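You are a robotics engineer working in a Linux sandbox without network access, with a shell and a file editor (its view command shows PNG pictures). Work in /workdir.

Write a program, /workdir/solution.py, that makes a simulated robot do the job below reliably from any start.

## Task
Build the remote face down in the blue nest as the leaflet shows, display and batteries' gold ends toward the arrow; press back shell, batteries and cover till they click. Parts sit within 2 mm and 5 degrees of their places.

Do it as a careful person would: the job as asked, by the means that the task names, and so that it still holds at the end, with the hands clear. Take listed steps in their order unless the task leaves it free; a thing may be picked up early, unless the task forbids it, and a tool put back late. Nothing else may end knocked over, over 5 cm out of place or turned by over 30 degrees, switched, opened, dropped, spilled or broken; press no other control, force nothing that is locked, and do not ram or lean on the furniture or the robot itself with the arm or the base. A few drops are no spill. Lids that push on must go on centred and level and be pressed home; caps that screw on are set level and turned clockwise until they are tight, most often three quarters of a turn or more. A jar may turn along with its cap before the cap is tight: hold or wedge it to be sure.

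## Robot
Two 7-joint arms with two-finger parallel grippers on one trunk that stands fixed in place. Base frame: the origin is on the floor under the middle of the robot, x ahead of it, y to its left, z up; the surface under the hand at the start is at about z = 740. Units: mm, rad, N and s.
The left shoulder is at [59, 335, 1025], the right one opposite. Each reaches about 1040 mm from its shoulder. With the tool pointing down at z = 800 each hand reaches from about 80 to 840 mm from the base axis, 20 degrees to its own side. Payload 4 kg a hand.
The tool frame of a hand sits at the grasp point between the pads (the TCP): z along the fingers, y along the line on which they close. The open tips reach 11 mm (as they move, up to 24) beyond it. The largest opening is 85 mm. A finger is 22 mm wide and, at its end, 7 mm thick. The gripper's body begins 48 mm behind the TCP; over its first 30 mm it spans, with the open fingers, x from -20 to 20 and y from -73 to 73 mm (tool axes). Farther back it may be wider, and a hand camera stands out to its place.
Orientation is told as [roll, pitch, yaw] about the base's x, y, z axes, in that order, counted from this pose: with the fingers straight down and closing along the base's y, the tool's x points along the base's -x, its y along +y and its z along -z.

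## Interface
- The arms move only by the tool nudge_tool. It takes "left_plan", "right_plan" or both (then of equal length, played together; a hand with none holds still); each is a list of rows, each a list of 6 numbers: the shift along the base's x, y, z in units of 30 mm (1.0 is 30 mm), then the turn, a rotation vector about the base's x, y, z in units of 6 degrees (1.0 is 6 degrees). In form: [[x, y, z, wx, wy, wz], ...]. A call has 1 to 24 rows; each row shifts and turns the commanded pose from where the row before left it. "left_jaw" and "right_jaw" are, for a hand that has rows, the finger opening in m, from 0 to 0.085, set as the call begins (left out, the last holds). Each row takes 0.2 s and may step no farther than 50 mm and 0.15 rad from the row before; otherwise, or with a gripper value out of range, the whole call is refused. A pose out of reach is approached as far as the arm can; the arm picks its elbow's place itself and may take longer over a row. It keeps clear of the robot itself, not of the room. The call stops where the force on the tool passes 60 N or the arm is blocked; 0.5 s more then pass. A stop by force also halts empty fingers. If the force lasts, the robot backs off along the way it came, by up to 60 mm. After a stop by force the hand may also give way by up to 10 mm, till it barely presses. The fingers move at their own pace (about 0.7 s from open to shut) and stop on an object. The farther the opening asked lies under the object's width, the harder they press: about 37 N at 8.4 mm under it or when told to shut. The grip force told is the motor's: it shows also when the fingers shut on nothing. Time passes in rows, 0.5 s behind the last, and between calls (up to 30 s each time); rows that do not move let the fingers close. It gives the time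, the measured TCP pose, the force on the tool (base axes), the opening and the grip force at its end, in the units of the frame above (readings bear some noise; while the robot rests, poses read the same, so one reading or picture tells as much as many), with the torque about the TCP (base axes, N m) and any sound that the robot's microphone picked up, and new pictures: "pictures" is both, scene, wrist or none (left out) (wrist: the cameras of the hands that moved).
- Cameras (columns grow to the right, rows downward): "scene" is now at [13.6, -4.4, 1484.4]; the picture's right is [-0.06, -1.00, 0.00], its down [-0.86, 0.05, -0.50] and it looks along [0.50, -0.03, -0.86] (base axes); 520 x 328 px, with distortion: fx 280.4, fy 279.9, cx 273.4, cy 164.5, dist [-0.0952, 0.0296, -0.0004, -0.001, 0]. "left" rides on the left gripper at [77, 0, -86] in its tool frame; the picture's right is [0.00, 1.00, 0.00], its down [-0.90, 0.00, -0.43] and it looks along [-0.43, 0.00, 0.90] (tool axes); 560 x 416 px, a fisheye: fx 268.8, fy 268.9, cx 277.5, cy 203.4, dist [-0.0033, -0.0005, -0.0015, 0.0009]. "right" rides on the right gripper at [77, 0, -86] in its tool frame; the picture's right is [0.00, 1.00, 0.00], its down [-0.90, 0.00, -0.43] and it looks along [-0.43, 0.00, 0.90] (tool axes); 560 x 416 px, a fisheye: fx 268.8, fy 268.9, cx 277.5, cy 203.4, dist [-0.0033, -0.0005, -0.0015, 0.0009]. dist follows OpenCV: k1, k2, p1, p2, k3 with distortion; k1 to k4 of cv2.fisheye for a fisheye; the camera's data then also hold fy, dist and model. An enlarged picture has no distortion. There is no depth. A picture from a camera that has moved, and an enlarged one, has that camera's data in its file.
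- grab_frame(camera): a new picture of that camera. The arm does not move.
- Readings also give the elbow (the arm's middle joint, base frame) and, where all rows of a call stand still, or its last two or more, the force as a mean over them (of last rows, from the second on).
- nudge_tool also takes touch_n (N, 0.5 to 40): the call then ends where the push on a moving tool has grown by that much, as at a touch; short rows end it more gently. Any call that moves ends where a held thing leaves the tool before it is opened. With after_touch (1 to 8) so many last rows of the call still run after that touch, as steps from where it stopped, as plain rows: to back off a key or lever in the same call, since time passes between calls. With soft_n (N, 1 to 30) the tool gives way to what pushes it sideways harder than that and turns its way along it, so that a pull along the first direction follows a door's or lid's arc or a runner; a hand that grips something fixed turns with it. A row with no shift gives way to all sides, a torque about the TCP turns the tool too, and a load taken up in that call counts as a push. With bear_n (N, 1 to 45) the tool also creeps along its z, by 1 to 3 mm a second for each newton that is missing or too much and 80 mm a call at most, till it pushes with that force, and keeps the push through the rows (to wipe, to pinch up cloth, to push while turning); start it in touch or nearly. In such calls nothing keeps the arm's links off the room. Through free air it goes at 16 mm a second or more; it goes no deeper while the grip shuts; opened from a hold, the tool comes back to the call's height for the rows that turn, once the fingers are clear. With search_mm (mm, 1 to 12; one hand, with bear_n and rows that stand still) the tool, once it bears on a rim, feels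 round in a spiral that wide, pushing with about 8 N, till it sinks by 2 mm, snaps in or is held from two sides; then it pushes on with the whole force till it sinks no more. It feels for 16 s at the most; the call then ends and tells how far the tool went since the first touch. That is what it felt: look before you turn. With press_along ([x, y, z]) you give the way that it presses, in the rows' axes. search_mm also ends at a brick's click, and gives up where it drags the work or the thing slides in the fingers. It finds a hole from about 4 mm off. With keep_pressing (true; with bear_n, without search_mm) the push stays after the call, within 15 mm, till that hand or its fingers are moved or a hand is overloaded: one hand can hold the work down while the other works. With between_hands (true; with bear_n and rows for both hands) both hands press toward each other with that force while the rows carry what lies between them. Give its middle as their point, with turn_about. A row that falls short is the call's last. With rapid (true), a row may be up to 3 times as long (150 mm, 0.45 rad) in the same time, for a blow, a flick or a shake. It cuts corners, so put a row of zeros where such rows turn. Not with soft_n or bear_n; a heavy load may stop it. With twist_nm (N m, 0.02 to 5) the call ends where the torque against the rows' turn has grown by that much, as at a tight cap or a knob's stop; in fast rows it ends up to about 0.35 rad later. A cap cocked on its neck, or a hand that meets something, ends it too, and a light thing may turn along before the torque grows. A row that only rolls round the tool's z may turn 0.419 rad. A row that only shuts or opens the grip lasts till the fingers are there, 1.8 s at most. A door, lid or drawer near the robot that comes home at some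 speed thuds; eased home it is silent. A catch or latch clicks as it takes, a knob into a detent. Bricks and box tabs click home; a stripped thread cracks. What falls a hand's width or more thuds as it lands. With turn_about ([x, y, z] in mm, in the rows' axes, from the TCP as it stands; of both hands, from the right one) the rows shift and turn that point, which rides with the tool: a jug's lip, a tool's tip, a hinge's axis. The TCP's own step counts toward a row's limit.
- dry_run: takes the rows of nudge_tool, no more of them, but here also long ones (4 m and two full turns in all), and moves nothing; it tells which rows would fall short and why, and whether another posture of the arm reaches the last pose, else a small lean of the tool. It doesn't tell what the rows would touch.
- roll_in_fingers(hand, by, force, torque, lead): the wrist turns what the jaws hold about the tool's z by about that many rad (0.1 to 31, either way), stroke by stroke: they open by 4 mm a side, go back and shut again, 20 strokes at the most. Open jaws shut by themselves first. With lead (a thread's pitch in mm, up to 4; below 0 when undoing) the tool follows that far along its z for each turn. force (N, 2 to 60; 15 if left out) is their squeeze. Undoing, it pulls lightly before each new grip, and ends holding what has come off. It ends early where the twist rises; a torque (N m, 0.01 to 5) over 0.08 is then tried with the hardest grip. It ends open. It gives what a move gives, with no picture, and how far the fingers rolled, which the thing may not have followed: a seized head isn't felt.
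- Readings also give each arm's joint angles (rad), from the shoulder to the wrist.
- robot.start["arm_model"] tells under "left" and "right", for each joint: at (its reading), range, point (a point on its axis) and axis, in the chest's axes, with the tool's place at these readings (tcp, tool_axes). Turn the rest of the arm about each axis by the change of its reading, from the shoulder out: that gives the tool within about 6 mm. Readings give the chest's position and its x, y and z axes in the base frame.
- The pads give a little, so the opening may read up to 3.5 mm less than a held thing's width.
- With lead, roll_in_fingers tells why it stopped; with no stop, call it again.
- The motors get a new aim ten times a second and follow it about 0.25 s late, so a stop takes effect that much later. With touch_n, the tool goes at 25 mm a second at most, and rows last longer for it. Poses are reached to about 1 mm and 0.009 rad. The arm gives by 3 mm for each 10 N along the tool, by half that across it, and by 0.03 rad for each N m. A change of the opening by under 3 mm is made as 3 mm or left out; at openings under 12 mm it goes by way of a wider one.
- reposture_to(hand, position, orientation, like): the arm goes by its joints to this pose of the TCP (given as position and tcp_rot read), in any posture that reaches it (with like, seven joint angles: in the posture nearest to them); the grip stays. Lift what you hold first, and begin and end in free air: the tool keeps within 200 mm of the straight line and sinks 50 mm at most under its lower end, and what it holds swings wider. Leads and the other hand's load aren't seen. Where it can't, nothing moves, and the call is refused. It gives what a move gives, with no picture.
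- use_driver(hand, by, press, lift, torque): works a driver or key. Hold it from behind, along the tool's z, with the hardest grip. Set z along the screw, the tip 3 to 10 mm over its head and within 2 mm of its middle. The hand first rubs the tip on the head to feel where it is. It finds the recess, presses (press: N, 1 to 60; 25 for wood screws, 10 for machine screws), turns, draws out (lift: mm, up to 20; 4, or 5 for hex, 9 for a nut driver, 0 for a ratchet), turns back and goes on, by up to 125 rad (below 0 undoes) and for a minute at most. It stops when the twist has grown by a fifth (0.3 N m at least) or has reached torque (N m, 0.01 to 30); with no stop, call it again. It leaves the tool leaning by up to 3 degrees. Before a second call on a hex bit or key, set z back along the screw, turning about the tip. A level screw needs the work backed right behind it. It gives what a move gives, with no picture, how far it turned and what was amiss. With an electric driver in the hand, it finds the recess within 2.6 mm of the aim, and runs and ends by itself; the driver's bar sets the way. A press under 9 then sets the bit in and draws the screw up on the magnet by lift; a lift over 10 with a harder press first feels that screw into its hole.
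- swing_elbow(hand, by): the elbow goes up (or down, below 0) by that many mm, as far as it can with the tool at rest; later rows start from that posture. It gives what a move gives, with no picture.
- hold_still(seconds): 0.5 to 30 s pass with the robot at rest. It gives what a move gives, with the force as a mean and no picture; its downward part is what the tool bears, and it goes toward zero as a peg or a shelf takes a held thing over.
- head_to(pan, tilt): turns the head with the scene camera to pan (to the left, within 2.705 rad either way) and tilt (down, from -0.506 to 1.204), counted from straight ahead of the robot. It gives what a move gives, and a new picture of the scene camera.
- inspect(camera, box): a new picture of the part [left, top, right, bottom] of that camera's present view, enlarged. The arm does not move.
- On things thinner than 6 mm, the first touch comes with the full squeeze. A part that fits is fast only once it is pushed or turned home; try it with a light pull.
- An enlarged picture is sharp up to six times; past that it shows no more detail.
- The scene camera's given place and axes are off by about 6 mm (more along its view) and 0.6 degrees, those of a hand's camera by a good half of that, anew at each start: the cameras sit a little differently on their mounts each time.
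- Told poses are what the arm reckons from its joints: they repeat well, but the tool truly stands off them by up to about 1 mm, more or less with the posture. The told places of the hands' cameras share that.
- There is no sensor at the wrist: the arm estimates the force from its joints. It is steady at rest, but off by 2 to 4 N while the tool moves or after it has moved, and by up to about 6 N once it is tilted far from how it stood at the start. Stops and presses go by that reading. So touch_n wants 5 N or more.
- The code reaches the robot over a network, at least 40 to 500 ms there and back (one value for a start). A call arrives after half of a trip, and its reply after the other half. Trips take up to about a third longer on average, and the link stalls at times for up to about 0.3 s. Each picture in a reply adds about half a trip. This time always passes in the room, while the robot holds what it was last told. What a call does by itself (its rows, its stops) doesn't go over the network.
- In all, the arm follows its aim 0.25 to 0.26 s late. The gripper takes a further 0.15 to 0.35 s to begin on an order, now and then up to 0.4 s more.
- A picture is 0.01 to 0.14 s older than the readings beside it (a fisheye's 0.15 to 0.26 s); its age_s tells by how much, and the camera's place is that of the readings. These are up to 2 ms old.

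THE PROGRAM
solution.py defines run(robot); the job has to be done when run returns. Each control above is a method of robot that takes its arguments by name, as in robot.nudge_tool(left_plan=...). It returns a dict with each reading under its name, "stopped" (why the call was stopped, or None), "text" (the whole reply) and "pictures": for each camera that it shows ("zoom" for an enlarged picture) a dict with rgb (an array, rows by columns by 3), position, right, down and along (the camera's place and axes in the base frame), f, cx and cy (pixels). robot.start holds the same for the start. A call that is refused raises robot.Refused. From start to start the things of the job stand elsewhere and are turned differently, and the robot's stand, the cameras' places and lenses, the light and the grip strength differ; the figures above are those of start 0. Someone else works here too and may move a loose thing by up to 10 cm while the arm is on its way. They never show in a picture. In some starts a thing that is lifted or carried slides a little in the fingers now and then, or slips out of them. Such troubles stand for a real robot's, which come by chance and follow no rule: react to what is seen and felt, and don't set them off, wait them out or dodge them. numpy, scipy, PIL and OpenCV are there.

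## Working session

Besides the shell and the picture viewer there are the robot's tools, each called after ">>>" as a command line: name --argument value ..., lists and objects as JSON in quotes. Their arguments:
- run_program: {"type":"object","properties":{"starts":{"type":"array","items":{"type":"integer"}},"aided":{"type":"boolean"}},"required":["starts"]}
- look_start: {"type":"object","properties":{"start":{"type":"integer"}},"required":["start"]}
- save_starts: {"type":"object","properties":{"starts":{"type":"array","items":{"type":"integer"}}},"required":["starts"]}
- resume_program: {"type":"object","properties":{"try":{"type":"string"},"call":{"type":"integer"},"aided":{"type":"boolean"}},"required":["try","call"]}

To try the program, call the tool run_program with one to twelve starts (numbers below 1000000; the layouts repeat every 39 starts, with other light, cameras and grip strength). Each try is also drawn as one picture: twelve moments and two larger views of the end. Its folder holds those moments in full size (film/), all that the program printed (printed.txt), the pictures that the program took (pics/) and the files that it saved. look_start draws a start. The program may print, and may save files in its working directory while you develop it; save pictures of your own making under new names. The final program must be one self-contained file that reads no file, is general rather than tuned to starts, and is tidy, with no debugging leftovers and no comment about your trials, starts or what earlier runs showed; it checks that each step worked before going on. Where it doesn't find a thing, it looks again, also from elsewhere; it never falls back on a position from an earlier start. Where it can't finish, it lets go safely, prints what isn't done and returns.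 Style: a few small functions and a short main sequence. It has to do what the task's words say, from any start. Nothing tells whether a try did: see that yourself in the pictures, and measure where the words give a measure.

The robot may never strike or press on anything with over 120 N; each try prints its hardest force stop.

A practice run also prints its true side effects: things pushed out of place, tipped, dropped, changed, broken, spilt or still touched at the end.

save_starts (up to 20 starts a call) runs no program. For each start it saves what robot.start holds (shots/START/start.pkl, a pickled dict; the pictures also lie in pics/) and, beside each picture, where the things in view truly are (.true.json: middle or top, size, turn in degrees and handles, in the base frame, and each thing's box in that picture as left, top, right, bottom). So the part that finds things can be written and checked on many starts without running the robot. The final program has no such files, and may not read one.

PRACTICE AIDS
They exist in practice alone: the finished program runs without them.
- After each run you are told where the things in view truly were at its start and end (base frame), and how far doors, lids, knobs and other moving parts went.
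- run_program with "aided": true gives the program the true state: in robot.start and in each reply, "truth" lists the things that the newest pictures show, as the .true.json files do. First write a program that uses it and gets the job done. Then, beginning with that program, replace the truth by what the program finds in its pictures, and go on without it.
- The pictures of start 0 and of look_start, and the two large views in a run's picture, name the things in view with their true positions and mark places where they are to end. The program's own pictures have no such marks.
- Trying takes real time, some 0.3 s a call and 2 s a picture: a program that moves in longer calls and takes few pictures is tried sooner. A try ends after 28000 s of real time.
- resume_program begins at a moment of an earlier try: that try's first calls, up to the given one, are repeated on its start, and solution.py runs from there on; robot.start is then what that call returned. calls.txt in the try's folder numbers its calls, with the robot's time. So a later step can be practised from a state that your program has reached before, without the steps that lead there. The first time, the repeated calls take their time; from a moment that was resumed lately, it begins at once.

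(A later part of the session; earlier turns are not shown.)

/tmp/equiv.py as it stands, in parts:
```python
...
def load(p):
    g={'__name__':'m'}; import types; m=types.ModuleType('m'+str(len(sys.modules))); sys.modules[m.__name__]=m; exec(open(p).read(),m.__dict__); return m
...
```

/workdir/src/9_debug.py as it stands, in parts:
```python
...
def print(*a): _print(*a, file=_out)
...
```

```bash
cd /workdir && cut -c1-150 runs/065_start219/dbg.txt | grep -v "fit drift" | sed -n '/^locate infrared/,/^locate circuit/p' | head -150
```

```text
locate infrared window 
      fit check WINDOW [64, 65] q0.93 [  19.5 -287.3   -6.5 -167.5    2.     1.1] d [-0.6  0.1  1.7  0.1  0.   1. ]
      => infrared window WINDOW [  19.5 -287.3   -6.5 -167.5    2.     1.1] 
set_aside infrared window 
  pick infrared window ('right', array([ 0. , -0. , 29.9, -0. ,  0. ,  0. ]), 18, np.float64(-0.2))
      fit pick WINDOW [66] q1.00 [  19.6 -287.3   -6.5 -167.4    2.     1.1] d [-0. -0. -0.  0.  0. -0.]
      mv r t453 [  18.4 -286.7   22.1 -167.5    2.     1.4] miss [ 0.   0.2 -0.5] F [-0.1, 0.2, 0.6] w 23.6 0.0   
      mv r t455 [  18.5 -286.6   22.5 -167.5    2.     1.4] miss  F [-0.2, 0.2, 0.4] w 18.1 16.9   
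      mv r t467 [-234.1 -180.7   19.2    0.     0.     0.1] miss [0.6 0.2 5.1] F [-0.1, -0.9, 1.4] w 18.1 17.2 stopped in row 13 (right hand): the for
      mv r t470 [-235.3 -181.4   20.1    0.     0.     0.6] miss  F [0.1, 0.2, 0.1] w 23.2 0.0   
locate infrared window 
      fit check WINDOW [67, 68] q0.84 [-234.9 -181.8  -11.    -0.8   -0.1   -0. ] d [-0.3 -1.   1.  -1.  -0.1 -0. ]
      => infrared window WINDOW [-234.9 -181.8  -11.    -0.8   -0.1   -0. ] 
pick infrared window ('right', array([ 4.6,  0. , 30.8, -0. , 32. ,  0. ]), 18, np.float64(3.3))
      fit pick WINDOW [69] q1.00 [-234.1 -181.9  -11.    -0.8   -0.1   -0. ] d [ 0.8 -0.1 -0.   0.  -0.   0. ]
      mv r t488 [-229.2 -182.9   19.2   -0.7   32.     0.2] miss [ 0.4 -0.9  0.1] F [1.1, -0.7, -0.2] w 23.9 0.0   
      mv r t491 [-229.1 -182.8   19.4   -0.7   32.     0.2] miss  F [1.1, -0.4, 0.1] w 18.1 19.6   
insert  
      fit measure_grip WINDOW [70] q0.98 [  72.9    0.8   28.  -180.    -0.1   -0.1] d [-0.3 -0.  -0.  -0.1 -0.   0. ]
      fit measure_grip WINDOW [70] q0.98 [  72.9    0.8   27.9 -179.9   -0.5   -0.1] d [-0.3 -0.  -0.  -0.  -0.4  0. ]
      fit measure_grip WINDOW [71] q0.78 [  72.2    1.    12.9 -179.8   -0.2   -0.1] d [ 0.1  0.  -0.   0.2 -0.  -0. ]
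      fit measure_grip WINDOW [71] q0.96 [ 72.2   1.   12.9 178.5  -1.3  -0.1] d [ 0.1 -0.  -0.1 -1.5 -1.1  0. ]
      mv r t510 [  66.9    1.2   36.9 -178.6   33.8    0.2] miss [0.1 0.4 6.5] F [-3.1, 1.0, 2.0] w 18.1 19.9 stopped in row 4 (right hand): the force
      mv r t514 [  66.3    1.1   34.2 -178.1   33.1    0.4] miss [-0.5  0.3  3.8] F [-5.2, -0.5, 4.0] w 18.1 19.1   
      mv r t519 [  67.7    1.1   36.7 -178.1   33.8    0.4] miss [0.3 0.3 6.3] F [-4.1, 0.8, 0.9] w 18.1 19.2 stopped in row 4 (right hand): the force
      mv r t524 [  66.3    1.1   34.  -178.2   33.1    0.3] miss [0.1 0.3 3.6] F [-4.7, -0.2, 5.7] w 18.1 19.5   
      mv r t528 [  67.5    1.9   37.  -178.3   33.5   -0.1] miss [0.7 0.4 6.6] F [-3.5, 1.6, 1.6] w 18.1 19.1 stopped in row 4 (right hand): the force
      mv r t533 [  67.     0.7   37.  -178.2   33.1    0.3] miss [0.2 0.6 6.6] F [-3.2, 1.1, 2.3] w 18.1 19.4 stopped in row 4 (right hand): the force
      mv r t537 [  67.2    1.4   36.9 -178.3   33.3    0.3] miss [-0.2 -0.1  6.5] F [-3.9, 0.6, 3.8] w 18.1 19.3 stopped in row 4 (right hand): the fo
      mv r t542 [  67.5   -0.3   36.8 -178.3   33.3    0.3] miss [ 0.1 -0.4  6.4] F [-4.8, 0.8, 2.9] w 18.1 18.9 stopped in row 4 (right hand): the fo
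      mv r t547 [  66.2    1.5   34.5 -177.8   33.2    0.4] miss [0.  0.  4.1] F [-5.2, 0.3, 1.6] w 18.1 18.9 stopped in row 4 (right hand): the force
      mv r t551 [  66.2    0.7   34.3 -178.3   33.3    0.3] miss [0.  0.6 3.9] F [-6.9, -0.2, 4.8] w 18.1 19.3   
      mv r t553 [  66.5    0.8   34.6 -178.2   32.9    0.5] miss [-1.5  0.  -2.3] F [-7.5, 0.5, -0.6] w 18.1 19.4   
      mv r t556 [  69.1    1.5   36.6 -178.5   33.9    0. ] miss [1.1 0.7 6.2] F [-3.1, -0.1, 6.0] w 18.1 19.0   
      mv r t560 [  66.1    1.1   34.3 -178.1   33.2    0.6] miss [0.5 0.3 3.9] F [-4.7, -0.3, 4.9] w 18.1 19.2   
      mv r t562 [  66.8    1.3   35.1 -178.    32.7    0.7] miss [-1.2 -0.2 -1.8] F [-5.9, 0.2, -0.4] w 18.1 19.2   
      mv r t565 [  69.4    1.4   36.9 -178.5   33.7    0. ] miss [ 1.4 -0.1  6.5] F [-4.4, 0.6, 2.5] w 18.1 19.3 stopped in row 4 (right hand): the fo
      mv r t570 [  68.2    0.7   36.9 -178.2   33.4    0.4] miss [0.2 0.6 6.5] F [-3.4, 1.0, 1.9] w 18.1 19.6 stopped in row 4 (right hand): the force
      mv r t574 [  66.1    2.    36.9 -177.9   33.2    0.4] miss [0.5 0.5 6.5] F [-2.3, 1.3, 1.4] w 18.1 19.3 stopped in row 4 (right hand): the force
      mv r t579 [  66.     0.4   34.2 -178.    33.4    0.2] miss [0.4 0.3 3.8] F [-3.6, 0.5, 5.4] w 18.1 19.2   
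Setback: the infrared window did not go into its slot
set_aside infrared window 
      mv r t595 [-194.1 -118.4  150.9 -177.9   33.3    0.3] miss [-0.   0.1 -1.1] F [-3.3, 2.3, 0.3] w 18.1 18.9   
      unfold right [ 481.   -8.  903. -178.   33.    0.] [0.569, 0.539, -0.468, 1.92, -1.932, -0.737, 1.292] None
      mv r t608 [-228.7 -181.1   20.8    1.7   33.3    0.1] miss [-0.  -0.3  5.4] F [0.8, -0.6, 0.8] w 18.1 19.1 stopped in row 13 (right hand): the f
      mv r t611 [-228.8 -180.7   21.9    1.7   33.3    0.1] miss  F [0.9, -0.4, 0.7] w 23.2 0.0   
locate infrared window 
      fit check WINDOW [72, 73] q0.92 [-235.1 -181.   -12.3    1.1    2.5   -0.2] d [-0.5 -0.2 -0.3  1.   2.5 -0.2]
      => infrared window WINDOW [-235.1 -181.   -12.3    1.1    2.5   -0.2] 
pick infrared window ('right', array([  4.6,   0. ,  30.8, 180. , -32. ,   0. ]), 18, np.float64(3.5))
      fit pick WINDOW [74] q1.00 [-236.7 -180.9  -12.2    1.1    2.5   -0.2] d [-1.6  0.1  0.   0.  -0.   0. ]
      mv r t632 [-230.4 -180.7   16.7 -178.9  -34.6    0.3] miss [ 0.3 -0.  -0.3] F [-0.2, -1.4, 1.1] w 24.3 0.0   
      mv r t635 [-230.2 -180.8   16.7 -178.9  -34.6    0.3] miss  F [-0.2, -1.4, 1.3] w 18.1 19.4   
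insert  
      fit measure_grip WINDOW [75] q0.95 [ 69.6   0.1  27.8 179.9   0.2  -0. ] d [ 3.1  0.  -0.3 -0.1  0.  -0. ]
      fit measure_grip WINDOW [75] q0.89 [ 69.7   0.1  27.6 179.2   0.3  -0. ] d [ 3.  -0.  -0.5 -0.7  0.1 -0. ]
      fit measure_grip WINDOW [76] q1.00 [  72.7    0.3   12.9 -180.     0.1   -0. ] d [-0.3 -0.   0.1  0.  -0.   0. ]
      fit measure_grip WINDOW [76] q1.00 [  72.3    0.3   13.1 -179.9    0.    -0. ] d [ 0.  -0.   0.3  0.2 -0.1  0. ]
      mv r t654 [ 71.5   1.   34.4   0.  -32.    0.2] miss [0.7 0.7 5.1] F [-4.1, 1.5, 5.8] w 18.1 19.3   
      mv r t658 [ 71.7   0.3  34.6   0.3 -32.4   0.1] miss [ 0.9 -0.   5.3] F [-4.4, 0.4, 6.6] w 18.1 18.7   
      mv r t663 [ 72.5   0.6  34.3   0.3 -32.3   0.1] miss [1.1 0.3 5. ] F [-3.9, -0.2, 5.5] w 18.1 19.8   
      mv r t667 [ 71.1   0.6  34.3   0.4 -32.3   0.2] miss [0.9 0.3 5. ] F [-5.3, -0.1, 5.4] w 18.1 19.0   
      mv r t672 [ 71.6   1.8  34.6   0.4 -32.4   0.1] miss [0.8 0.8 5.3] F [-4.4, 0.9, 6.0] w 18.1 18.9   
      mv r t676 [ 71.8   0.1  34.3   0.  -32.5   0.1] miss [1.  0.5 5. ] F [-4.4, -0.3, 5.6] w 18.1 19.5   
      mv r t681 [ 72.1   1.6  34.5   0.4 -32.1   0.2] miss [0.7 0.6 5.2] F [-6.1, 0.9, 5.3] w 18.1 19.0   
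      mv r t685 [ 72.9   0.4  33.9  -0.1 -32.4   0.3] miss [1.5 0.8 4.6] F [-4.3, 0.7, 6.1] w 18.1 19.1   
      mv r t690 [ 70.8   0.8  34.4   0.2 -32.5   0.2] miss [ 0.6 -0.2  5.1] F [-3.9, 0.1, 5.4] w 18.1 19.0   
      mv r t694 [ 71.1  -0.   34.4   0.2 -32.5   0.2] miss [0.9 0.4 5.1] F [-4.2, -0.2, 5.0] w 18.1 19.1   
      mv r t699 [ 72.6   0.9  34.4   0.4 -32.5  -0.2] miss [0.6 0.6 5.1] F [-2.9, 0.8, 5.5] w 18.1 19.3   
      mv r t704 [ 70.6   0.8  34.5   0.1 -32.4   0.3] miss [1.  0.5 5.2] F [-4.1, 0.4, 6.1] w 18.1 19.5   
      mv r t708 [ 73.    1.5  34.5   0.4 -32.5  -0.1] miss [1.  0.5 5.2] F [-3.9, 1.5, 6.0] w 18.1 18.7   
      mv r t713 [ 73.1   0.   33.9   0.1 -32.4   0.3] miss [1.1 0.4 4.6] F [-3.8, 0.2, 5.4] w 18.1 19.4   
      mv r t718 [ 70.4   1.6  34.6   0.1 -32.4   0.3] miss [0.8 0.6 5.3] F [-4.1, 0.4, 1.8] w 18.1 18.6 stopped in row 4 (right hand): the force on th
      mv r t722 [ 69.9  -0.3  34.6   0.1 -32.4   0.5] miss [0.3 0.1 5.3] F [-3.9, 0.7, 1.9] w 18.1 19.0 stopped in row 4 (right hand): the force on th
Setback: the infrared window did not go into its slot
set_aside infrared window 
      mv r t738 [-232.  -181.1   20.2 -179.6  -31.9   -0.1] miss [ 0.2 -0.3  5.8] F [0.4, -1.5, 0.2] w 18.1 19.4 stopped in row 13 (right hand): the f
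      mv r t741 [-232.  -179.9   21.1 -179.9  -32.5    0.5] miss  F [0.4, -0.6, 0.0] w 23.2 0.0   
locate infrared window 
      fit check WINDOW [77, 78] q0.91 [-236.9 -180.4  -12.5    0.3    0.     0.6] d [-2.3  0.4 -0.5  0.2  0.   0.6]
      => infrared window WINDOW [-236.9 -180.4  -12.5    0.3    0.     0.6] 
pick infrared window ('right', array([  4.6,  -0. ,  30.8, 180. , -32. ,   0. ]), 18, np.float64(8.6))
      fit pick WINDOW [79] q1.00 [-237.6 -180.1  -12.5    0.2    0.     0.6] d [-0.8  0.3  0.  -0.1 -0.  -0. ]
      mv r t759 [-233.2 -180.    16.2 -179.3  -31.9   -0.9] miss [-0.2  0.4  0. ] F [0.3, -1.5, 0.0] w 24.3 0.1   
      mv r t761 [-233.1 -180.    16.4 -179.3  -31.9   -0.9] miss  F [0.3, -1.6, 0.3] w 18.1 19.8   
insert  
      fit measure_grip WINDOW [80] q0.95 [  70.9   -0.1   27.8 -179.9    0.1    0.2] d [ 2.   0.  -0.2  0.1  0.   0. ]
      fit measure_grip WINDOW [80] q0.95 [  71.5   -0.1   27.5 -179.4    0.3    0.2] d [ 1.4  0.  -0.5  0.6  0.1  0. ]
      fit measure_grip WINDOW [81] q1.00 [  72.     0.4   13.1 -179.9    0.1    0.2] d [ 0.7 -0.   0.  -0.  -0.   0. ]
      fit measure_grip WINDOW [81] q1.00 [  71.5    0.4   13.3 -179.9    0.1    0.2] d [ 1.2 -0.   0.3  0.  -0.1  0. ]
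      mv r t781 [ 72.4   1.4  34.1   0.  -32.    0. ] miss [1.3 0.6 5. ] F [-5.2, 1.2, 5.4] w 18.1 20.8   
      mv r t786 [ 71.8   1.2  34.1   0.  -31.8  -0.1] miss [0.7 0.4 5. ] F [-3.0, 1.3, 1.6] w 18.1 20.4 stopped in row 4 (right hand): the force on th
      mv r t790 [ 73.    1.3  33.8   0.2 -32.3   0.1] miss [1.3 0.5 4.7] F [-5.1, 0.4, 5.4] w 18.1 20.1   
      mv r t795 [ 71.6   0.8  34.    0.  -32.   -0.3] miss [1.1 0.  4.9] F [-4.2, 0.5, 1.5] w 18.1 20.5 stopped in row 4 (right hand): the force on th
      mv r t799 [ 70.7   2.   34.3   0.  -31.8  -0.1] miss [-0.4  0.5  5.2] F [-4.4, 1.3, 1.7] w 18.1 20.5 stopped in row 4 (right hand): the force on
      mv r t804 [ 72.3   0.4  34.    0.  -32.1   0. ] miss [1.2 0.3 4.9] F [-4.5, 0.5, 5.9] w 18.1 20.3   
      mv r t809 [ 72.4   1.8  34.1   0.  -31.9  -0. ] miss [0.7 0.3 5. ] F [-3.9, 1.2, 1.7] w 18.1 20.0 stopped in row 4 (right hand): the force on th
      mv r t813 [ 72.3   0.7  33.9   0.2 -32.1   0.3] miss [0.6 0.6 4.8] F [-4.4, 0.4, 4.9] w 18.1 19.9   
      mv r t818 [ 70.1   1.1  31.2  -0.1 -31.7   0. ] miss [-0.4 -0.4  2.1] F [-5.7, 0.2, 4.7] w 18.1 20.2   
      mv r t819 [ 70.1   1.1  31.2  -0.1 -31.7   0. ] miss [-0.4 -0.4  0. ] F [-5.1, 1.0, 2.2] w 18.1 20.1   
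      mv r t821 [ 71.4   1.3  31.5   0.4 -31.7   0.1] miss  F [-3.8, 1.7, 0.4] w 23.2 0.1   
locate infrared window 
      fit follow_shell RIM [82, 83] q0.97 [ 0.2  0.4  0.  -0.  -0.1 -0. ] d [-0.  -0.   0.2 -0.1  0.   0. ]
      fit check WINDOW [82, 83] q0.72 [ 72.7   0.7   2.1 178.2   0.1  -0.3] d [ 0.2  0.   0.1 -2.   0.2 -0.3]
      => infrared window WINDOW [ 72.7   0.6   2.1 178.2   0.   -0.3] off [-0.1 -0.3  0.1 -1.8  0.  -0.3]
locate circuit board 
```

```bash
cd /workdir && grep -n "" runs/065_start218/calls.txt | awk '$2>615 && $2<675' | cut -c1-250; python - <<'EOF'
import pickle, numpy as np
np.set_printoptions(suppress=True,linewidth=200,precision=2)
M=pickle.load(open('/workdir/runs/065_start218/moves.pkl','rb'))
for h,P,el,q,n in M:
    if n is not None and h=='left' and -150<P[0,3]-n[0,3]<-138 and 80<P[1,3]-n[1,3]<125 and P[2,3]<790: print((P[:3,3]-n[:3,3]).round(1),el,q)
EOF
cat runs/065_start218/printed.txt | tail -5
```

```text
205:205 618.0 s hold_still
206:206 620.0 s nudge_tool
207:207 640.7 s hold_still
208:208 642.7 s nudge_tool
209:209 645.7 s hold_still
210:210 647.2 s nudge_tool
211:211 668.0 s hold_still
212:212 669.5 s nudge_tool
[-144.7   86.5   22.6] [364.1, 288.1, 1313.0] [0.155, 0.82, -0.332, 1.749, -0.243, 0.545, 1.571]
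[-144.2   86.2   16.3] [368.0, 288.0, 1309.0] [0.155, 0.834, -0.333, 1.747, -0.239, 0.532, 1.573]
[-143.7   86.2   15.4] [368.0, 288.0, 1309.0] [0.154, 0.836, -0.337, 1.752, -0.234, 0.518, 1.58]
[-142.8   93.4   15.3] [374.1, 310.1, 1303.9] [0.082, 0.85, -0.389, 1.766, -0.234, 0.508, 1.639]
[-143.2   95.4   15.2] [376.0, 316.1, 1303.3] [0.065, 0.855, -0.401, 1.768, -0.234, 0.508, 1.653]
[-143.6  103.    15.5] [375.9, 322.0, 1302.9] [0.045, 0.855, -0.405, 1.773, -0.23, 0.517, 1.665]
[-143.4  111.4   15.5] [375.1, 327.0, 1302.8] [0.028, 0.853, -0.407, 1.777, -0.225, 0.524, 1.676]
[-141.3  118.9   14.6] [374.8, 332.0, 1302.8] [0.012, 0.853, -0.41, 1.78, -0.216, 0.524, 1.679]
[-141.1  121.7   14.8] [375.9, 336.0, 1303.1] [0.0, 0.855, -0.414, 1.784, -0.216, 0.524, 1.686]
[-141.   121.9   14.8] [376.0, 338.1, 1302.0] [-0.005, 0.857, -0.419, 1.782, -0.216, 0.525, 1.691]
[-140.9  122.    14.8] [377.2, 339.0, 1302.1] [-0.009, 0.859, -0.421, 1.782, -0.216, 0.525, 1.693]
[-140.9  122.1   14.8] [377.2, 339.0, 1302.1] [-0.009, 0.859, -0.421, 1.782, -0.215, 0.525, 1.695]
[-140.9  122.1   14.8] [377.2, 339.0, 1302.1] [-0.009, 0.859, -0.422, 1.78, -0.215, 0.525, 1.695]
[-140.1  102.3   14.5] [374.9, 316.1, 1303.9] [0.063, 0.852, -0.394, 1.766, -0.213, 0.511, 1.634]
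[-140.1  102.3   14.5] [374.9, 316.1, 1303.9] [0.063, 0.852, -0.396, 1.766, -0.213, 0.513, 1.634]
[-145.7   96.8   27.3] [368.0, 317.1, 1311.1] [0.061, 0.829, -0.41, 1.768, -0.216, 0.538, 1.621]
The remote is built.
```

```bash
cd /workdir && ls && wc -l src/*.py && cat src/5_task.py
```

```text
__pycache__
build.sh
crop.py
dev
lg.sh
mos.py
pics
refit.py
resid.py
runs
shots
show.py
solution.py
src
start0
truth.py
  266 src/1_shapes.py
  284 src/2_vision.py
  145 src/3_arm.py
  343 src/4_bench.py
  532 src/5_task.py
   97 src/9_debug.py
 1667 total


# ---------------------------------------------------------------- handling parts


@dataclass(eq=False)
class Grasp:
    """hand: the hand's pose in the part's frame."""
    arm: Arm
    hand: np.ndarray
    width: float
    cost: float = 0.0


def grip_pose(shape, grip, lean, roll=0.0):
    """The hand's pose in the part's frame, with both fingertips down at the best level."""
    x, y, yaw, width = grip
    hand = pose(x, y, 0, yaw) @ pose(roll=roll) @ pose(pitch=lean) @ pose(-np.clip(lean / 2, -8, 8), 0, tip(width) - 3)
    ends = carried(hand, fingertips(width, width))[:, 2].reshape(2, 4, -1)[:, 0]
    return raised(hand, shape.hold[0] - ends.min(1).max())


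def grasps(bench, part, leans=(0, 12, -12, 22, -22, 32, -32)):
    """The ways to take the part where it lies, the best first."""
    found = []
    for grip in part.shape.grips:
        slope = six(part.pose @ pose(yaw=grip[2]))[5]
        for lean, roll in product(leans, (0, -slope / 2, -slope) if abs(slope) > 3 else (0,)):
            hand = part.pose @ grip_pose(part.shape, grip, lean, roll)
            rise = max(0, bench.clash(carried(hand, fingertips(grip[3], grip[3] + 6)), part))
            hand = inv(part.pose) @ raised(hand, rise)
            cost = 8 * (rise / np.ptp(part.shape.hold)) ** 2 + norm(grip[:2]) / 40
            cost += 2 * (lean / 30) ** 2 + 3 * (roll / 8) ** 2
            cost += sum(6 * np.exp(-norm(six(inv(hand) @ tried)) / 20) for tried in part.failed)
            found += [Grasp(arm, hand, grip[3], cost + bench.strain(arm, part.pose @ hand)) for arm in bench.arms]
    return sorted((grasp for grasp in found if grasp.cost < np.inf), key=lambda grasp: grasp.cost)


def setting_cost(bench, part, grasp, goal, drop=0.0):
    """How awkward it is to set the part down at the goal with that grasp."""
    hand = goal @ grasp.hand
    fingers = np.split(carried(hand, fingertips(grasp.width, grasp.width + 5)), 2)
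    least, most = sorted(max(0, bench.clash(finger, part)) for finger in fingers)
    return bench.strain(grasp.arm, hand) + most / 2 + 6 * max(0, most - drop) + 10 * max(0, most - least - 0.8)


def pick(bench, part, grasp):
    """Grips the part, after a last look from right above it."""
    arm = grasp.arm
    part.failed.append(grasp.hand)
    bench.travel(arm, raised(part.pose @ grasp.hand, 40), grasp.width + 22)
    view = arm.look(part.pose[:3, 3], 2 * max(part.shape.size) + 40)
    seen, agreement = best_fit([view], part.shape, part.pose, (1, 1, 0.1, 1, 0.1, 0.1))
    if agreement < 0.35:
        raise Setback(f'the {part.name} has moved')
    hand = seen @ grasp.hand
    arm.move(raised(hand, 28), opening=grasp.width + 6, rest=3)
    arm.move(raised(hand, 14), raised(hand, -0.7 * min(3, len(part.failed))), step=4, touch_n=7)
    arm.move(opening=grasp.width - (4 if grasp.width > 15 else 8), rest=5)
    if abs(arm.opening - grasp.width + 0.3) > 2:
        let_go(arm, grasp.width + 6)
        raise Setback(f'the grip on the {part.name} missed')
    bench.held = part, grasp
    part.failed.pop()
    held = inv(arm.pose) @ seen
    grasp.hand = inv(pose(y=-carried(held, [*grasp.hand[:2, 3], 0])[1]) @ held)


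def carry(bench, goal, height):
    """Lifts the held part gently and brings it over the goal."""
    _, grasp = bench.held
    grasp.arm.move(raised(grasp.arm.aim, 12), step=4)
    bench.travel(grasp.arm, raised(goal @ grasp.hand, height))


def let_go(arm, opening):
    arm.move(opening=opening, rest=4)
    arm.move(raised(arm.aim, 15), step=5)


def release(bench, goal):
    part, grasp = bench.held
    part.pose, bench.held = goal, None
    let_go(grasp.arm, grasp.width + 5)


def lower(bench, goal):
    """Lowers the held part onto the goal and lets go. Fingers that land first are eased off before they open."""
    _, grasp = bench.held
    arm, hand = grasp.arm, goal @ grasp.hand
    arm.move(raised(hand, -3), step=2, touch_n=6)
    if arm.pose[2, 3] > hand[2, 3] + 2:
        arm.move(raised(hand, arm.pose[2, 3] - hand[2, 3] + 1))
    release(bench, goal)


def slot_in(bench, goal):
    """Lowers the held window into its slot; where it meets the rim, lifts it and tries a little to the side.
    The hand is eased off before it opens, as a push on the very end of the shell would tip it."""
    part, grasp = bench.held
    for x, y in [(0, 0)] + sorted(product((0, 0.6, -0.6, 1.2, -1.2), (0, 0.7, -0.7)), key=norm):
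        hand = pose(x, y) @ goal @ grasp.hand
        for _ in range(2):
            grasp.arm.move(raised(hand, 4.5), step=4, rest=2)
        grasp.arm.move(raised(hand, -2), step=2, touch_n=6)
        height = grasp.arm.pose[2, 3] - hand[2, 3]
        if height < 1.3:
            grasp.arm.move(raised(hand, height), step=2, touch_n=6)
            return release(bench, goal)
    raise Setback(f'the {part.name} did not go into its slot')


def measure_grip(bench):
    """Sees how the held part sits in the fingers. Gives the view, with the part blanked."""
    part, grasp = bench.held
    shape, guess = part.shape, grasp.arm.pose @ inv(grasp.hand)
    along, aside, _ = abs(carried(inv(grasp.hand), shape.edges[:, :3])).T
    squash = 1 - abs(grasp.hand[:2, 1]) * max(0, 1 - grasp.arm.opening / grasp.width) * (shape is KEYPAD)
    view = grasp.arm.look(guess[:3, 3], 200)
    free = ((along > 16) | (aside < grasp.width / 2 - 0.7)) & view.shows(carried(guess, shape.edges[:, [0, 1, 3]]))
    shape = replace(shape, edges=shape.edges[free] * [*squash, 1, 1, 1, 1, 1])
    sway, bob = shape.sway / 8, min(4, max(shape.size) / 15)
    seen, agreement = fit([view], shape, guess, (2, 1.2, 0.7, 0.5), (1.5, 0.7, 0.3, 1.5, sway, sway / 2))
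    slid, better = fit([view], shape, guess, (8, 5, 3, 2, 1.2, 0.7, 0.5), (6, 2, bob, 8, 6 * sway, 2 * sway))
    if better > agreement + 0.15:
        seen, agreement = slid, better
    if agreement < 0.3:
        raise Setback(f'the {part.name} is not in the fingers as it should be')
    grasp.hand = inv(seen) @ view.hand
    view.blank(shape, seen)
    return view


def insert(bench, seat):
    """Brings the held part over its seat, lines it up by sight and sets it in."""
    part, grasp = bench.held
    goal = raised(seat, part.proud)
    carry(bench, goal, 26)
    for height in (11, 8):
        goal = raised(inv(drift(bench, [measure_grip(bench)])) @ seat, part.proud)
        if setting_cost(bench, part, grasp, goal, part.drop + 2) > 25:
            raise Setback(f'the {part.name} cannot be set in as it is held')
        grasp.arm.move(raised(goal @ grasp.hand, height), step=8, rest=2)
    (slot_in if part.shape is WINDOW else lower)(bench, goal)


def free_spots(bench, part, room, yaws=(0, 90, -90, 180)):
    """Level poses on the bare table before the trays, with that much room at the part's sides."""
    length, width, _ = np.add(part.shape.size, (22, room, 0))
    outline = np.array(spots(np.linspace(-length, length, 15), np.linspace(-width, width, 13), 0.5))
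    poses = [pose(bench.nest[0, 3] + x, y, TABLE, yaw)
             for x, y, yaw in product(range(-305, -120, 35), range(-315, 316, 35), yaws)]
    return [raised(T, -part.shape.underside[0, 2]) for T in poses if bench.clash(carried(T, outline), part) < 0]


def best_way(bench, part, options, goals, drop=0.0, worth=lambda goal: 0):
    """The cost, grasp and goal that go best together."""
    ways = [(grasp.cost + setting_cost(bench, part, grasp, goal, drop) + worth(goal), grasp, goal)
            for grasp, goal in product(options, goals)]
    return min(ways, key=lambda way: way[0], default=(np.inf, None, None))


def remoteness(goal):
    return norm(goal[:2, 3] - [450, 0]) / 150 + abs(six(goal)[3]) / 90


def set_aside(bench, part, goals=None, worth=remoteness):
    """Moves the part, or the one in the fingers, to one of the goals or any free spot that both arms reach."""
    options = [bench.held[1]] if bench.held else grasps(bench, part)[:8]
    for room in (22, 15, 8):
        nearest = sorted(goals or free_spots(bench, part, room), key=worth)[:60]
        cost, grasp, goal = best_way(bench, part, options, nearest, 6, worth)
        if cost < np.inf:
            break
        goals = None
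    else:
        raise Setback(f'there is no way to move the {part.name} aside')
    if not bench.held:
        pick(bench, part, grasp)
    carry(bench, goal, 22)
    lower(bench, goal)


def can_slide_out(bench, part):
    """Whether the part lies flat on the table among the fixtures, with a free way toward the robot."""
    x, _, z = carried(inv(bench.nest), part.pose[:3, 3])
    way = np.vstack([carried(pose(-shift) @ part.pose, 0.8 * part.shape.underside) for shift in (15, 30, 45)])
    return x > -150 and z < -8 and part.shape is not WINDOW and bench.clash(way, part) < 2.5


def fetch(bench, part):
    """Takes the part to its seat; or, if no grasp suits both places, to a spot from where one will."""
    options = grasps(bench, part)
    if norm(bench.offset(part, part.pose)[:3]) < 5 and not any(grasp.cost < 8 + 8 * part.coaxed for grasp in options):
        part.coaxed += 1
        return slide(bench, part, part.pose @ inv(pose(*bench.offset(part, part.pose))))
    if not any(grasp.cost < 5 for grasp in options) and can_slide_out(bench, part):
        return slide(bench, part, pose(-45) @ part.pose)
    seats = bench.seats(part)
    cost, grasp, goal = best_way(bench, part, options, [raised(seat, part.proud) for seat in seats], part.drop)
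    if not options or cost > options[0].cost + 12:
        return set_aside(bench, part)
    pick(bench, part, grasp)
    insert(bench, raised(goal, -part.proud))


def reach_to_press(bench, point):
    """Brings the shut fingertips of the handier arm over a point. Gives that arm and its pose at the point."""
    ways = [(arm, pose(*point) @ grip_pose(RIM, (0, 0, yaw, 0), lean)) for arm in bench.arms
            for yaw in six(bench.shell)[3] + np.array([0, 180]) for lean in (0, 12, -12, 22, -22, 32, -32)]
    arm, hand = min(ways, key=lambda way: bench.strain(*way) + way[0].distance(way[1]) / 800)
    bench.travel(arm, raised(hand, 25), 0)
    arm.move(raised(hand, 5), step=10, rest=2)
    return arm, hand


def press(bench, part):
    arm, hand = reach_to_press(bench, carried(part.pose, [0, 0, part.shape.size[2]]))
    clicks = arm.clicks
    arm.move(raised(hand, -38), step=2, touch_n=36)
    arm.move(raised(hand, 15), step=6)
    part.clicked |= arm.clicks > clicks
    part.pose = raised(part.pose, -part.proud) if part.clicked else part.pose


def slide(bench, part, goal, x=0):
    """Slides a part to the goal under the fingertips, which bear on it at that x. As the arm gives, it aims beyond."""
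    patch = carried(part.pose, spots((x - 10, x, x + 10), (-6, 0, 6), 0))
    arm, hand = reach_to_press(bench, patch.mean(0) + [0, 0, bench.clash(patch)])
    arm.move(raised(hand, -8), step=2, touch_n=7)
    pressing, way = raised(arm.aim, -2.5), (goal - part.pose)[:2, 3]
    beyond = pose(*way / (norm(way) + 0.3)) @ level(goal)
    arm.move(pressing, beyond @ inv(level(part.pose)) @ pressing, step=0.7, rest=2, touch_n=20)
    arm.move(raised(arm.aim, 20), step=4)
    part.pose = goal


def best_swing(bench, part):
    """The cost, grasp and goal with which a fallen part is best swung up onto its edge where it lies."""
    def roomy(grasp):
        hand, lane = part.pose @ grasp.hand, list(product([32], range(-70, 71, 20), range(40, 161, 20)))
        return bench.strain(grasp.arm, hand) < 9 and bench.clash(carried(hand, lane), part) < 0
    (length, _, height), swing = part.shape.size, SWING[part.shape]
    middle = abs(pose(pitch=swing)[2]) @ [length, 0, height / 2, 0]
    goals = [part.pose @ pose(z=middle, pitch=pitch) @ pose(z=-height / 2) for pitch in (swing, -swing)]
    return best_way(bench, part, filter(roomy, grasps(bench, part, [68])), goals, 1)


def stand_up(bench, part):
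    """Takes a fallen part with the hand lying low on its side, swings it up and sets it on its edge.
    The window stays standing; the display tips on over."""
    cost, grasp, goal = best_swing(bench, part)
    if cost > 25 or on_nest(bench, part):
        part.failed.clear()
        goals = [T for T in free_spots(bench, part, 22, (90, -90)) if best_swing(bench, replace(part, pose=T))[0] < 19]
        return set_aside(bench, part, goals)
    spot = part.pose
    pick(bench, part, grasp)
    carry(bench, goal, 22)
    lower(bench, goal)
    part.shape, part.pose = part.upright, spot


# ---------------------------------------------------------------- freeing a wedged display
# A thin part (the host) can be caught between the display's glass and its frame. It yields only to a steady push.


def backings(bench, host, caught):
    """Poses in which the nest and a tray back the host while the display is pushed out of its side: across the mouth
    of the gap between them or, if the display is too near its end for that, aslant with the other end in the gap."""
    length, width, _ = host.shape.size
    end, side = -np.sign(caught[0, 3]), np.sign(caught[1, 3])
    span = end * carried(caught, DISPLAY.underside)[:, 0]
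    if span.min() > 13 - length:
        square = pose(yaw=-90 * side) @ pose(-caught[0, 3], -side * (width + 13))
        return [bench.nest @ pose(-94.6, y, -11) @ square for y in (GAP, -GAP)]
    found = []
    for y, depth in product((GAP, -GAP), min(78, length - span.max() - 11) - np.array([0, 4, 8, 12])):
        slant = np.degrees(np.arcsin(min(1, 51.5 / np.hypot(depth, 2 * width))) - np.arctan2(2 * width, depth))
        corner = bench.nest @ pose(-94.6, y + 25.75 * end * side, -11, 90 - end * (90 + side * slant))
        found.append(corner @ pose(end * (depth - length), -side * width))
    return found


def brace(bench, host, display, caught):
    """Takes the host to a backing, or first clears a part away from there."""
    lane = spots(caught[0, 3] + np.arange(-24, 25, 6), np.sign(caught[1, 3]) * np.arange(-60, 151, 5), 0)
    loose = [other for other in bench.others(host, display) if not other.done]

    def covers(shape, T, goal):
        return sunk(carried(goal, [*host.shape.underside, *lane]), T, shape.boxes, 10) > -999

    def blockers(goal):
        return [other for other in loose if covers(other.shape, other.pose, goal)]
    goals = backings(bench, host, caught)
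    goal = min(goals, key=lambda goal: len(blockers(goal)) + norm(goal[:2, 3] - [450, 0]) / 1000)
    for other in blockers(goal)[:1]:
        locate(bench, other)
        if other in blockers(goal):
            set_aside(bench, other, [T for T in free_spots(bench, other, 22) if not covers(other.shape, T, goal)])
        return
    goals = [other for other in goals if norm(other[:2, 3] - goal[:2, 3]) < 30]
    set_aside(bench, host, goals, lambda other: norm(other[:2, 3] - goal[:2, 3]) / 4)


def footholds(bench, host, caught):
    """Hand poses and openings at which the fingertips stand on the host right behind the display: shut at the middle of
    an edge that lies square, else astride the hindmost corner. The hand leans the way that it is to push."""
    frame = pose(*caught[:2, 3], host.shape.boxes[0, 4], 90 * np.sign(caught[1, 3]))
    x, y, _ = carried(inv(frame) @ caught, np.array(rect(-22, 22, -19, 19, 0, 0, ANY, 0, 0.25))[:, :3]).T
    square = abs((six(caught)[3] + 45) % 90 - 45) < 10
    for depth in (0,) if square else (4, 6, 8, 10, 12, 14, 1.5):
        chord = np.zeros(1) if square else y[x < x.min() + depth]
        middle, opening = (chord.min() + chord.max()) / 2, 0 if square else min(np.ptp(chord) + 2, 32)
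        met = x[abs(abs(y - middle) - opening / 2 - 3.5) < 4.4].min()
        hand = frame @ pose(met - 4.2, middle, 3, 0, 22) @ pose(-8, 0, tip(opening) - 3)
        tips = carried(hand, fingertips(opening, opening))
        if all(abs(sunk(tips, np.eye(4), host.shape.boxes, rim)) < 0.5 for rim in (0.5, -0.5)):
            yield from ((host.pose @ hand @ pose(yaw=yaw), opening) for yaw in (0, 180))


def lean_on(bench, arm, way, weight):
    """Pushes steadily for some minutes, bearing down with that weight, till what resists gives way or moves no more.
    The arm yields like a spring, so the lead of its aim sets the force."""
    start, gone, loaded, free = arm.aim, 0.0, [], False
    while not free and len(loaded) < 20 and (len(loaded) < 5 or gone > loaded[-5] + 0.5):
        lead = gone + 28
        if arm.move(pose(*way * lead) @ start, step=1.5, touch_n=40)['stopped']:
            break
        force = arm.read(bench.robot.hold_still(seconds=20 if loaded else 1))[arm.name + '_wrist_force']
        start, gone = raised(start, np.clip((force[2] - weight) / 2, -2, 3)), (arm.pose - start)[:3, 3] @ way
        free = gone > (lead - 6 if loaded else 40)
        if loaded or gone < lead - 12:
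            loaded.append(gone)
    relaxed = pose(*way * ((arm.pose - start)[:3, 3] @ way - 3)) @ start
    for _ in range(2):
        arm.move(relaxed, step=2, rest=2, touch_n=40)


def push_out(bench, host, caught):
    """Pushes the display sideways off the host."""
    holds = list(footholds(bench, host, caught))[:2]
    ways = [(arm, *hold) for hold, arm in product(holds, bench.arms) if bench.strain(arm, hold[0]) < np.inf]
    if not ways:
        return set_aside(bench, host, free_spots(bench, host, 45))
    arm, hand, opening = min(ways, key=lambda way: bench.strain(*way[:2]))
    bench.travel(arm, raised(hand, 25), opening)
    arm.move(raised(hand, 7), step=8, rest=2)
    arm.move(raised(hand, -4), step=2, touch_n=6)
    weight = 24 if opening else 10
    arm.move(raised(arm.aim, -0.6 * weight), step=2, touch_n=40)
    lean_on(bench, arm, level(host.pose)[:3, 1] * np.sign(caught[1, 3]), weight)
    arm.move(raised(arm.aim, 25), step=4, touch_n=40)


def work_loose(bench, host, display, caught):
    """Looks whether the display has stayed with the host. If so, takes the next step to get it out."""
    locate(bench, host)
    if not examine(bench, display, host.pose @ caught):
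        locate(bench, display)
    caught = inv(host.pose) @ display.pose
    bench.wedge = (host, display, caught) if tangled(host, display) and caught[2, 3] > -3.5 else None
    if not bench.wedge:
        return
    if any((abs(six(inv(goal) @ host.pose)) < [10, 20, 1.5, 10, 3, 3]).all() for goal in backings(bench, host, caught)):
        push_out(bench, host, caught)
    else:
        brace(bench, host, display, caught)


def untangle(bench, host, display):
    """Lifts the host away from the display."""
    bench.wedge = host, display, inv(host.pose) @ display.pose
    set_aside(bench, host, free_spots(bench, host, 45))


# ---------------------------------------------------------------- the job


def lies_on(a, b):
    """Whether a part lies on another."""
    points = carried(inv(b.pose) @ a.pose, a.shape.underside)
    within = (abs(points[:, :2]) < np.subtract(b.shape.size[:2], 1)).all(1)
    return within.any() and points[within, 2].mean() > b.shape.underside[0, 2] + 1


def tangled(host, display):
    """Whether a thin part may be caught in the display."""
    points = carried(inv(host.pose) @ display.pose, display.shape.underside)
    within = (abs(points[:, :2]) < np.subtract(host.shape.size[:2], 1)).all(1)
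    return display.shape is DISPLAY and host.shape in (FRONT, BOARD) and within.any()


def on_nest(bench, part):
    return (abs(carried(inv(bench.nest) @ part.pose, part.shape.underside)[:, :2]) < [84, 38]).all(1).any()


def rides(part, shell):
    return shell.shape is FRONT and norm(six(inv(shell.pose @ part.seat) @ part.pose)[:4]) < 3


def in_the_way(bench, part):
    """A loose part that lies on the nest or on this part or is tangled with it, if there is one."""
    for other in bench.others(part):
        hinders = on_nest(bench, other) or lies_on(other, part) or tangled(other, part) or tangled(part, other)
        if hinders and not other.done and not rides(other, part):
            return other
    return None


def clear_away(bench, part, blocker):
    locate(bench, blocker)
    if in_the_way(bench, part) is not blocker:
        return
    if tangled(part, blocker):
        untangle(bench, part, blocker)
    elif tangled(blocker, part):
        untangle(bench, blocker, part)
    else:
        set_aside(bench, blocker)


def resting(bench, part):
    """Whether the part lies on its seat, ready to be pressed."""
    x, y, z, yaw, pitch, roll = bench.offset(part, part.pose)
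    straight = abs(yaw) < 4 + 2 * part.shape.rolls and np.hypot(pitch, roll) < 12
    return straight and np.hypot(x, y) < 2.2 and z < part.proud + 2.5


def seated(bench, part):
    """Whether the part is home. The display's glass rides on the edge of its opening when it is only a little off."""
    x, y, z, yaw, pitch, roll = bench.offset(part, part.pose)
    if part.proud:
        return part.clicked and resting(bench, part) and z < part.proud / 2 + 1.5
    play = 0.8 if part.shape is DISPLAY and part.settled < 4 else 1.8
    return np.hypot(x, y) < play and -2.5 < z < 1.3 and abs(yaw) < 3.5 and np.hypot(pitch, roll) < 4.2


def ready_for(bench, part):
    """Looks whether what the part is to cover is still in its seat."""
    covered = [other for other in bench.parts if other.shape in part.covers]
    for other in covered:
        other.done = examine(bench, other, other.pose) and seated(bench, other)
    return all(other.done for other in covered)


def settle(bench, part):
    """Presses a part on the nest home or sets it in anew. If that will not do, takes it off to see under it."""
    part.settled += 1
    if part.shape is FRONT and part.settled % 3 == 0:
        set_aside(bench, part)
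        find_parts(bench, survey(bench, 45))
    elif (part.covers or part.proud) and not part.clicked and part.settled % 4 == 0:
        set_aside(bench, part)
    elif part.proud and resting(bench, part):
        press(bench, part)
    else:
        fetch(bench, part)


def advance(bench, part):
    """Looks at the part and takes the next action that brings it nearer to its seat."""
    locate(bench, part)
    blocker = in_the_way(bench, part)
    if blocker:
        clear_away(bench, part, blocker)
    elif part.shape is not part.upright:
        stand_up(bench, part)
    elif seated(bench, part):
        part.done = True
        if part.shape in (FRONT, BACK):
            bench.set_shell(part.pose)
    elif on_nest(bench, part):
        settle(bench, part)
    elif ready_for(bench, part):
        fetch(bench, part)


def recover(bench):
    """After a setback, puts down what is still held and frees the hands."""
    if bench.held:
        part, grasp = bench.held
        part.failed.append(grasp.hand)
        grasp.arm.move(rest=3)
        if grasp.arm.opening > grasp.width - 2.5:
            return set_aside(bench, part)
        x, y, _, yaw, _, _ = six(grasp.arm.pose @ inv(grasp.hand))
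        part.pose, bench.held = pose(x, y, TABLE + 6, yaw), None


def attempt(bench, action, *things):
    """Runs an action. Tells whether it went through."""
    try:
        action(bench, *things)
    except (Setback, bench.robot.Refused, ValueError) as setback:
        print('Setback:', setback)
        return False
    return True


def build(bench):
    if not any(attempt(bench, take_stock, shift) for shift in (0, 45, -45)):
        raise Hopeless('not everything was found')
    tries = Counter()
    while part := next((part for part in bench.parts if not part.done), None):
        step = (work_loose, *bench.wedge) if bench.wedge else (advance, part)
        tries[step[:2]] += 1
        if tries[step[:2]] > (30 if bench.wedge else 14):
            raise Hopeless('the display would not come loose' if bench.wedge else f'the {part.name} would not go in')
        if attempt(bench, recover):
            attempt(bench, *step)


def withdraw(bench):
    """Lets go of what is still held and takes the hands away."""
    if not attempt(bench, recover) and bench.held:
        _, grasp = bench.held
        below = grasp.arm.aim @ inv(grasp.hand)
        attempt(bench, lower, raised(below, TABLE - below[2, 3]))
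    for arm in bench.arms if bench.nest is not None else ():
        attempt(bench, Bench.park, arm)


def run(robot):
    bench = Bench(robot)
    try:
        build(bench)
    except Hopeless as reason:
        print('Giving up:', reason)
    withdraw(bench)
    missing = [part.name for part in bench.parts if not part.done]
    print('Not in place: ' + ', '.join(missing) if missing else 'The remote is built.')
```

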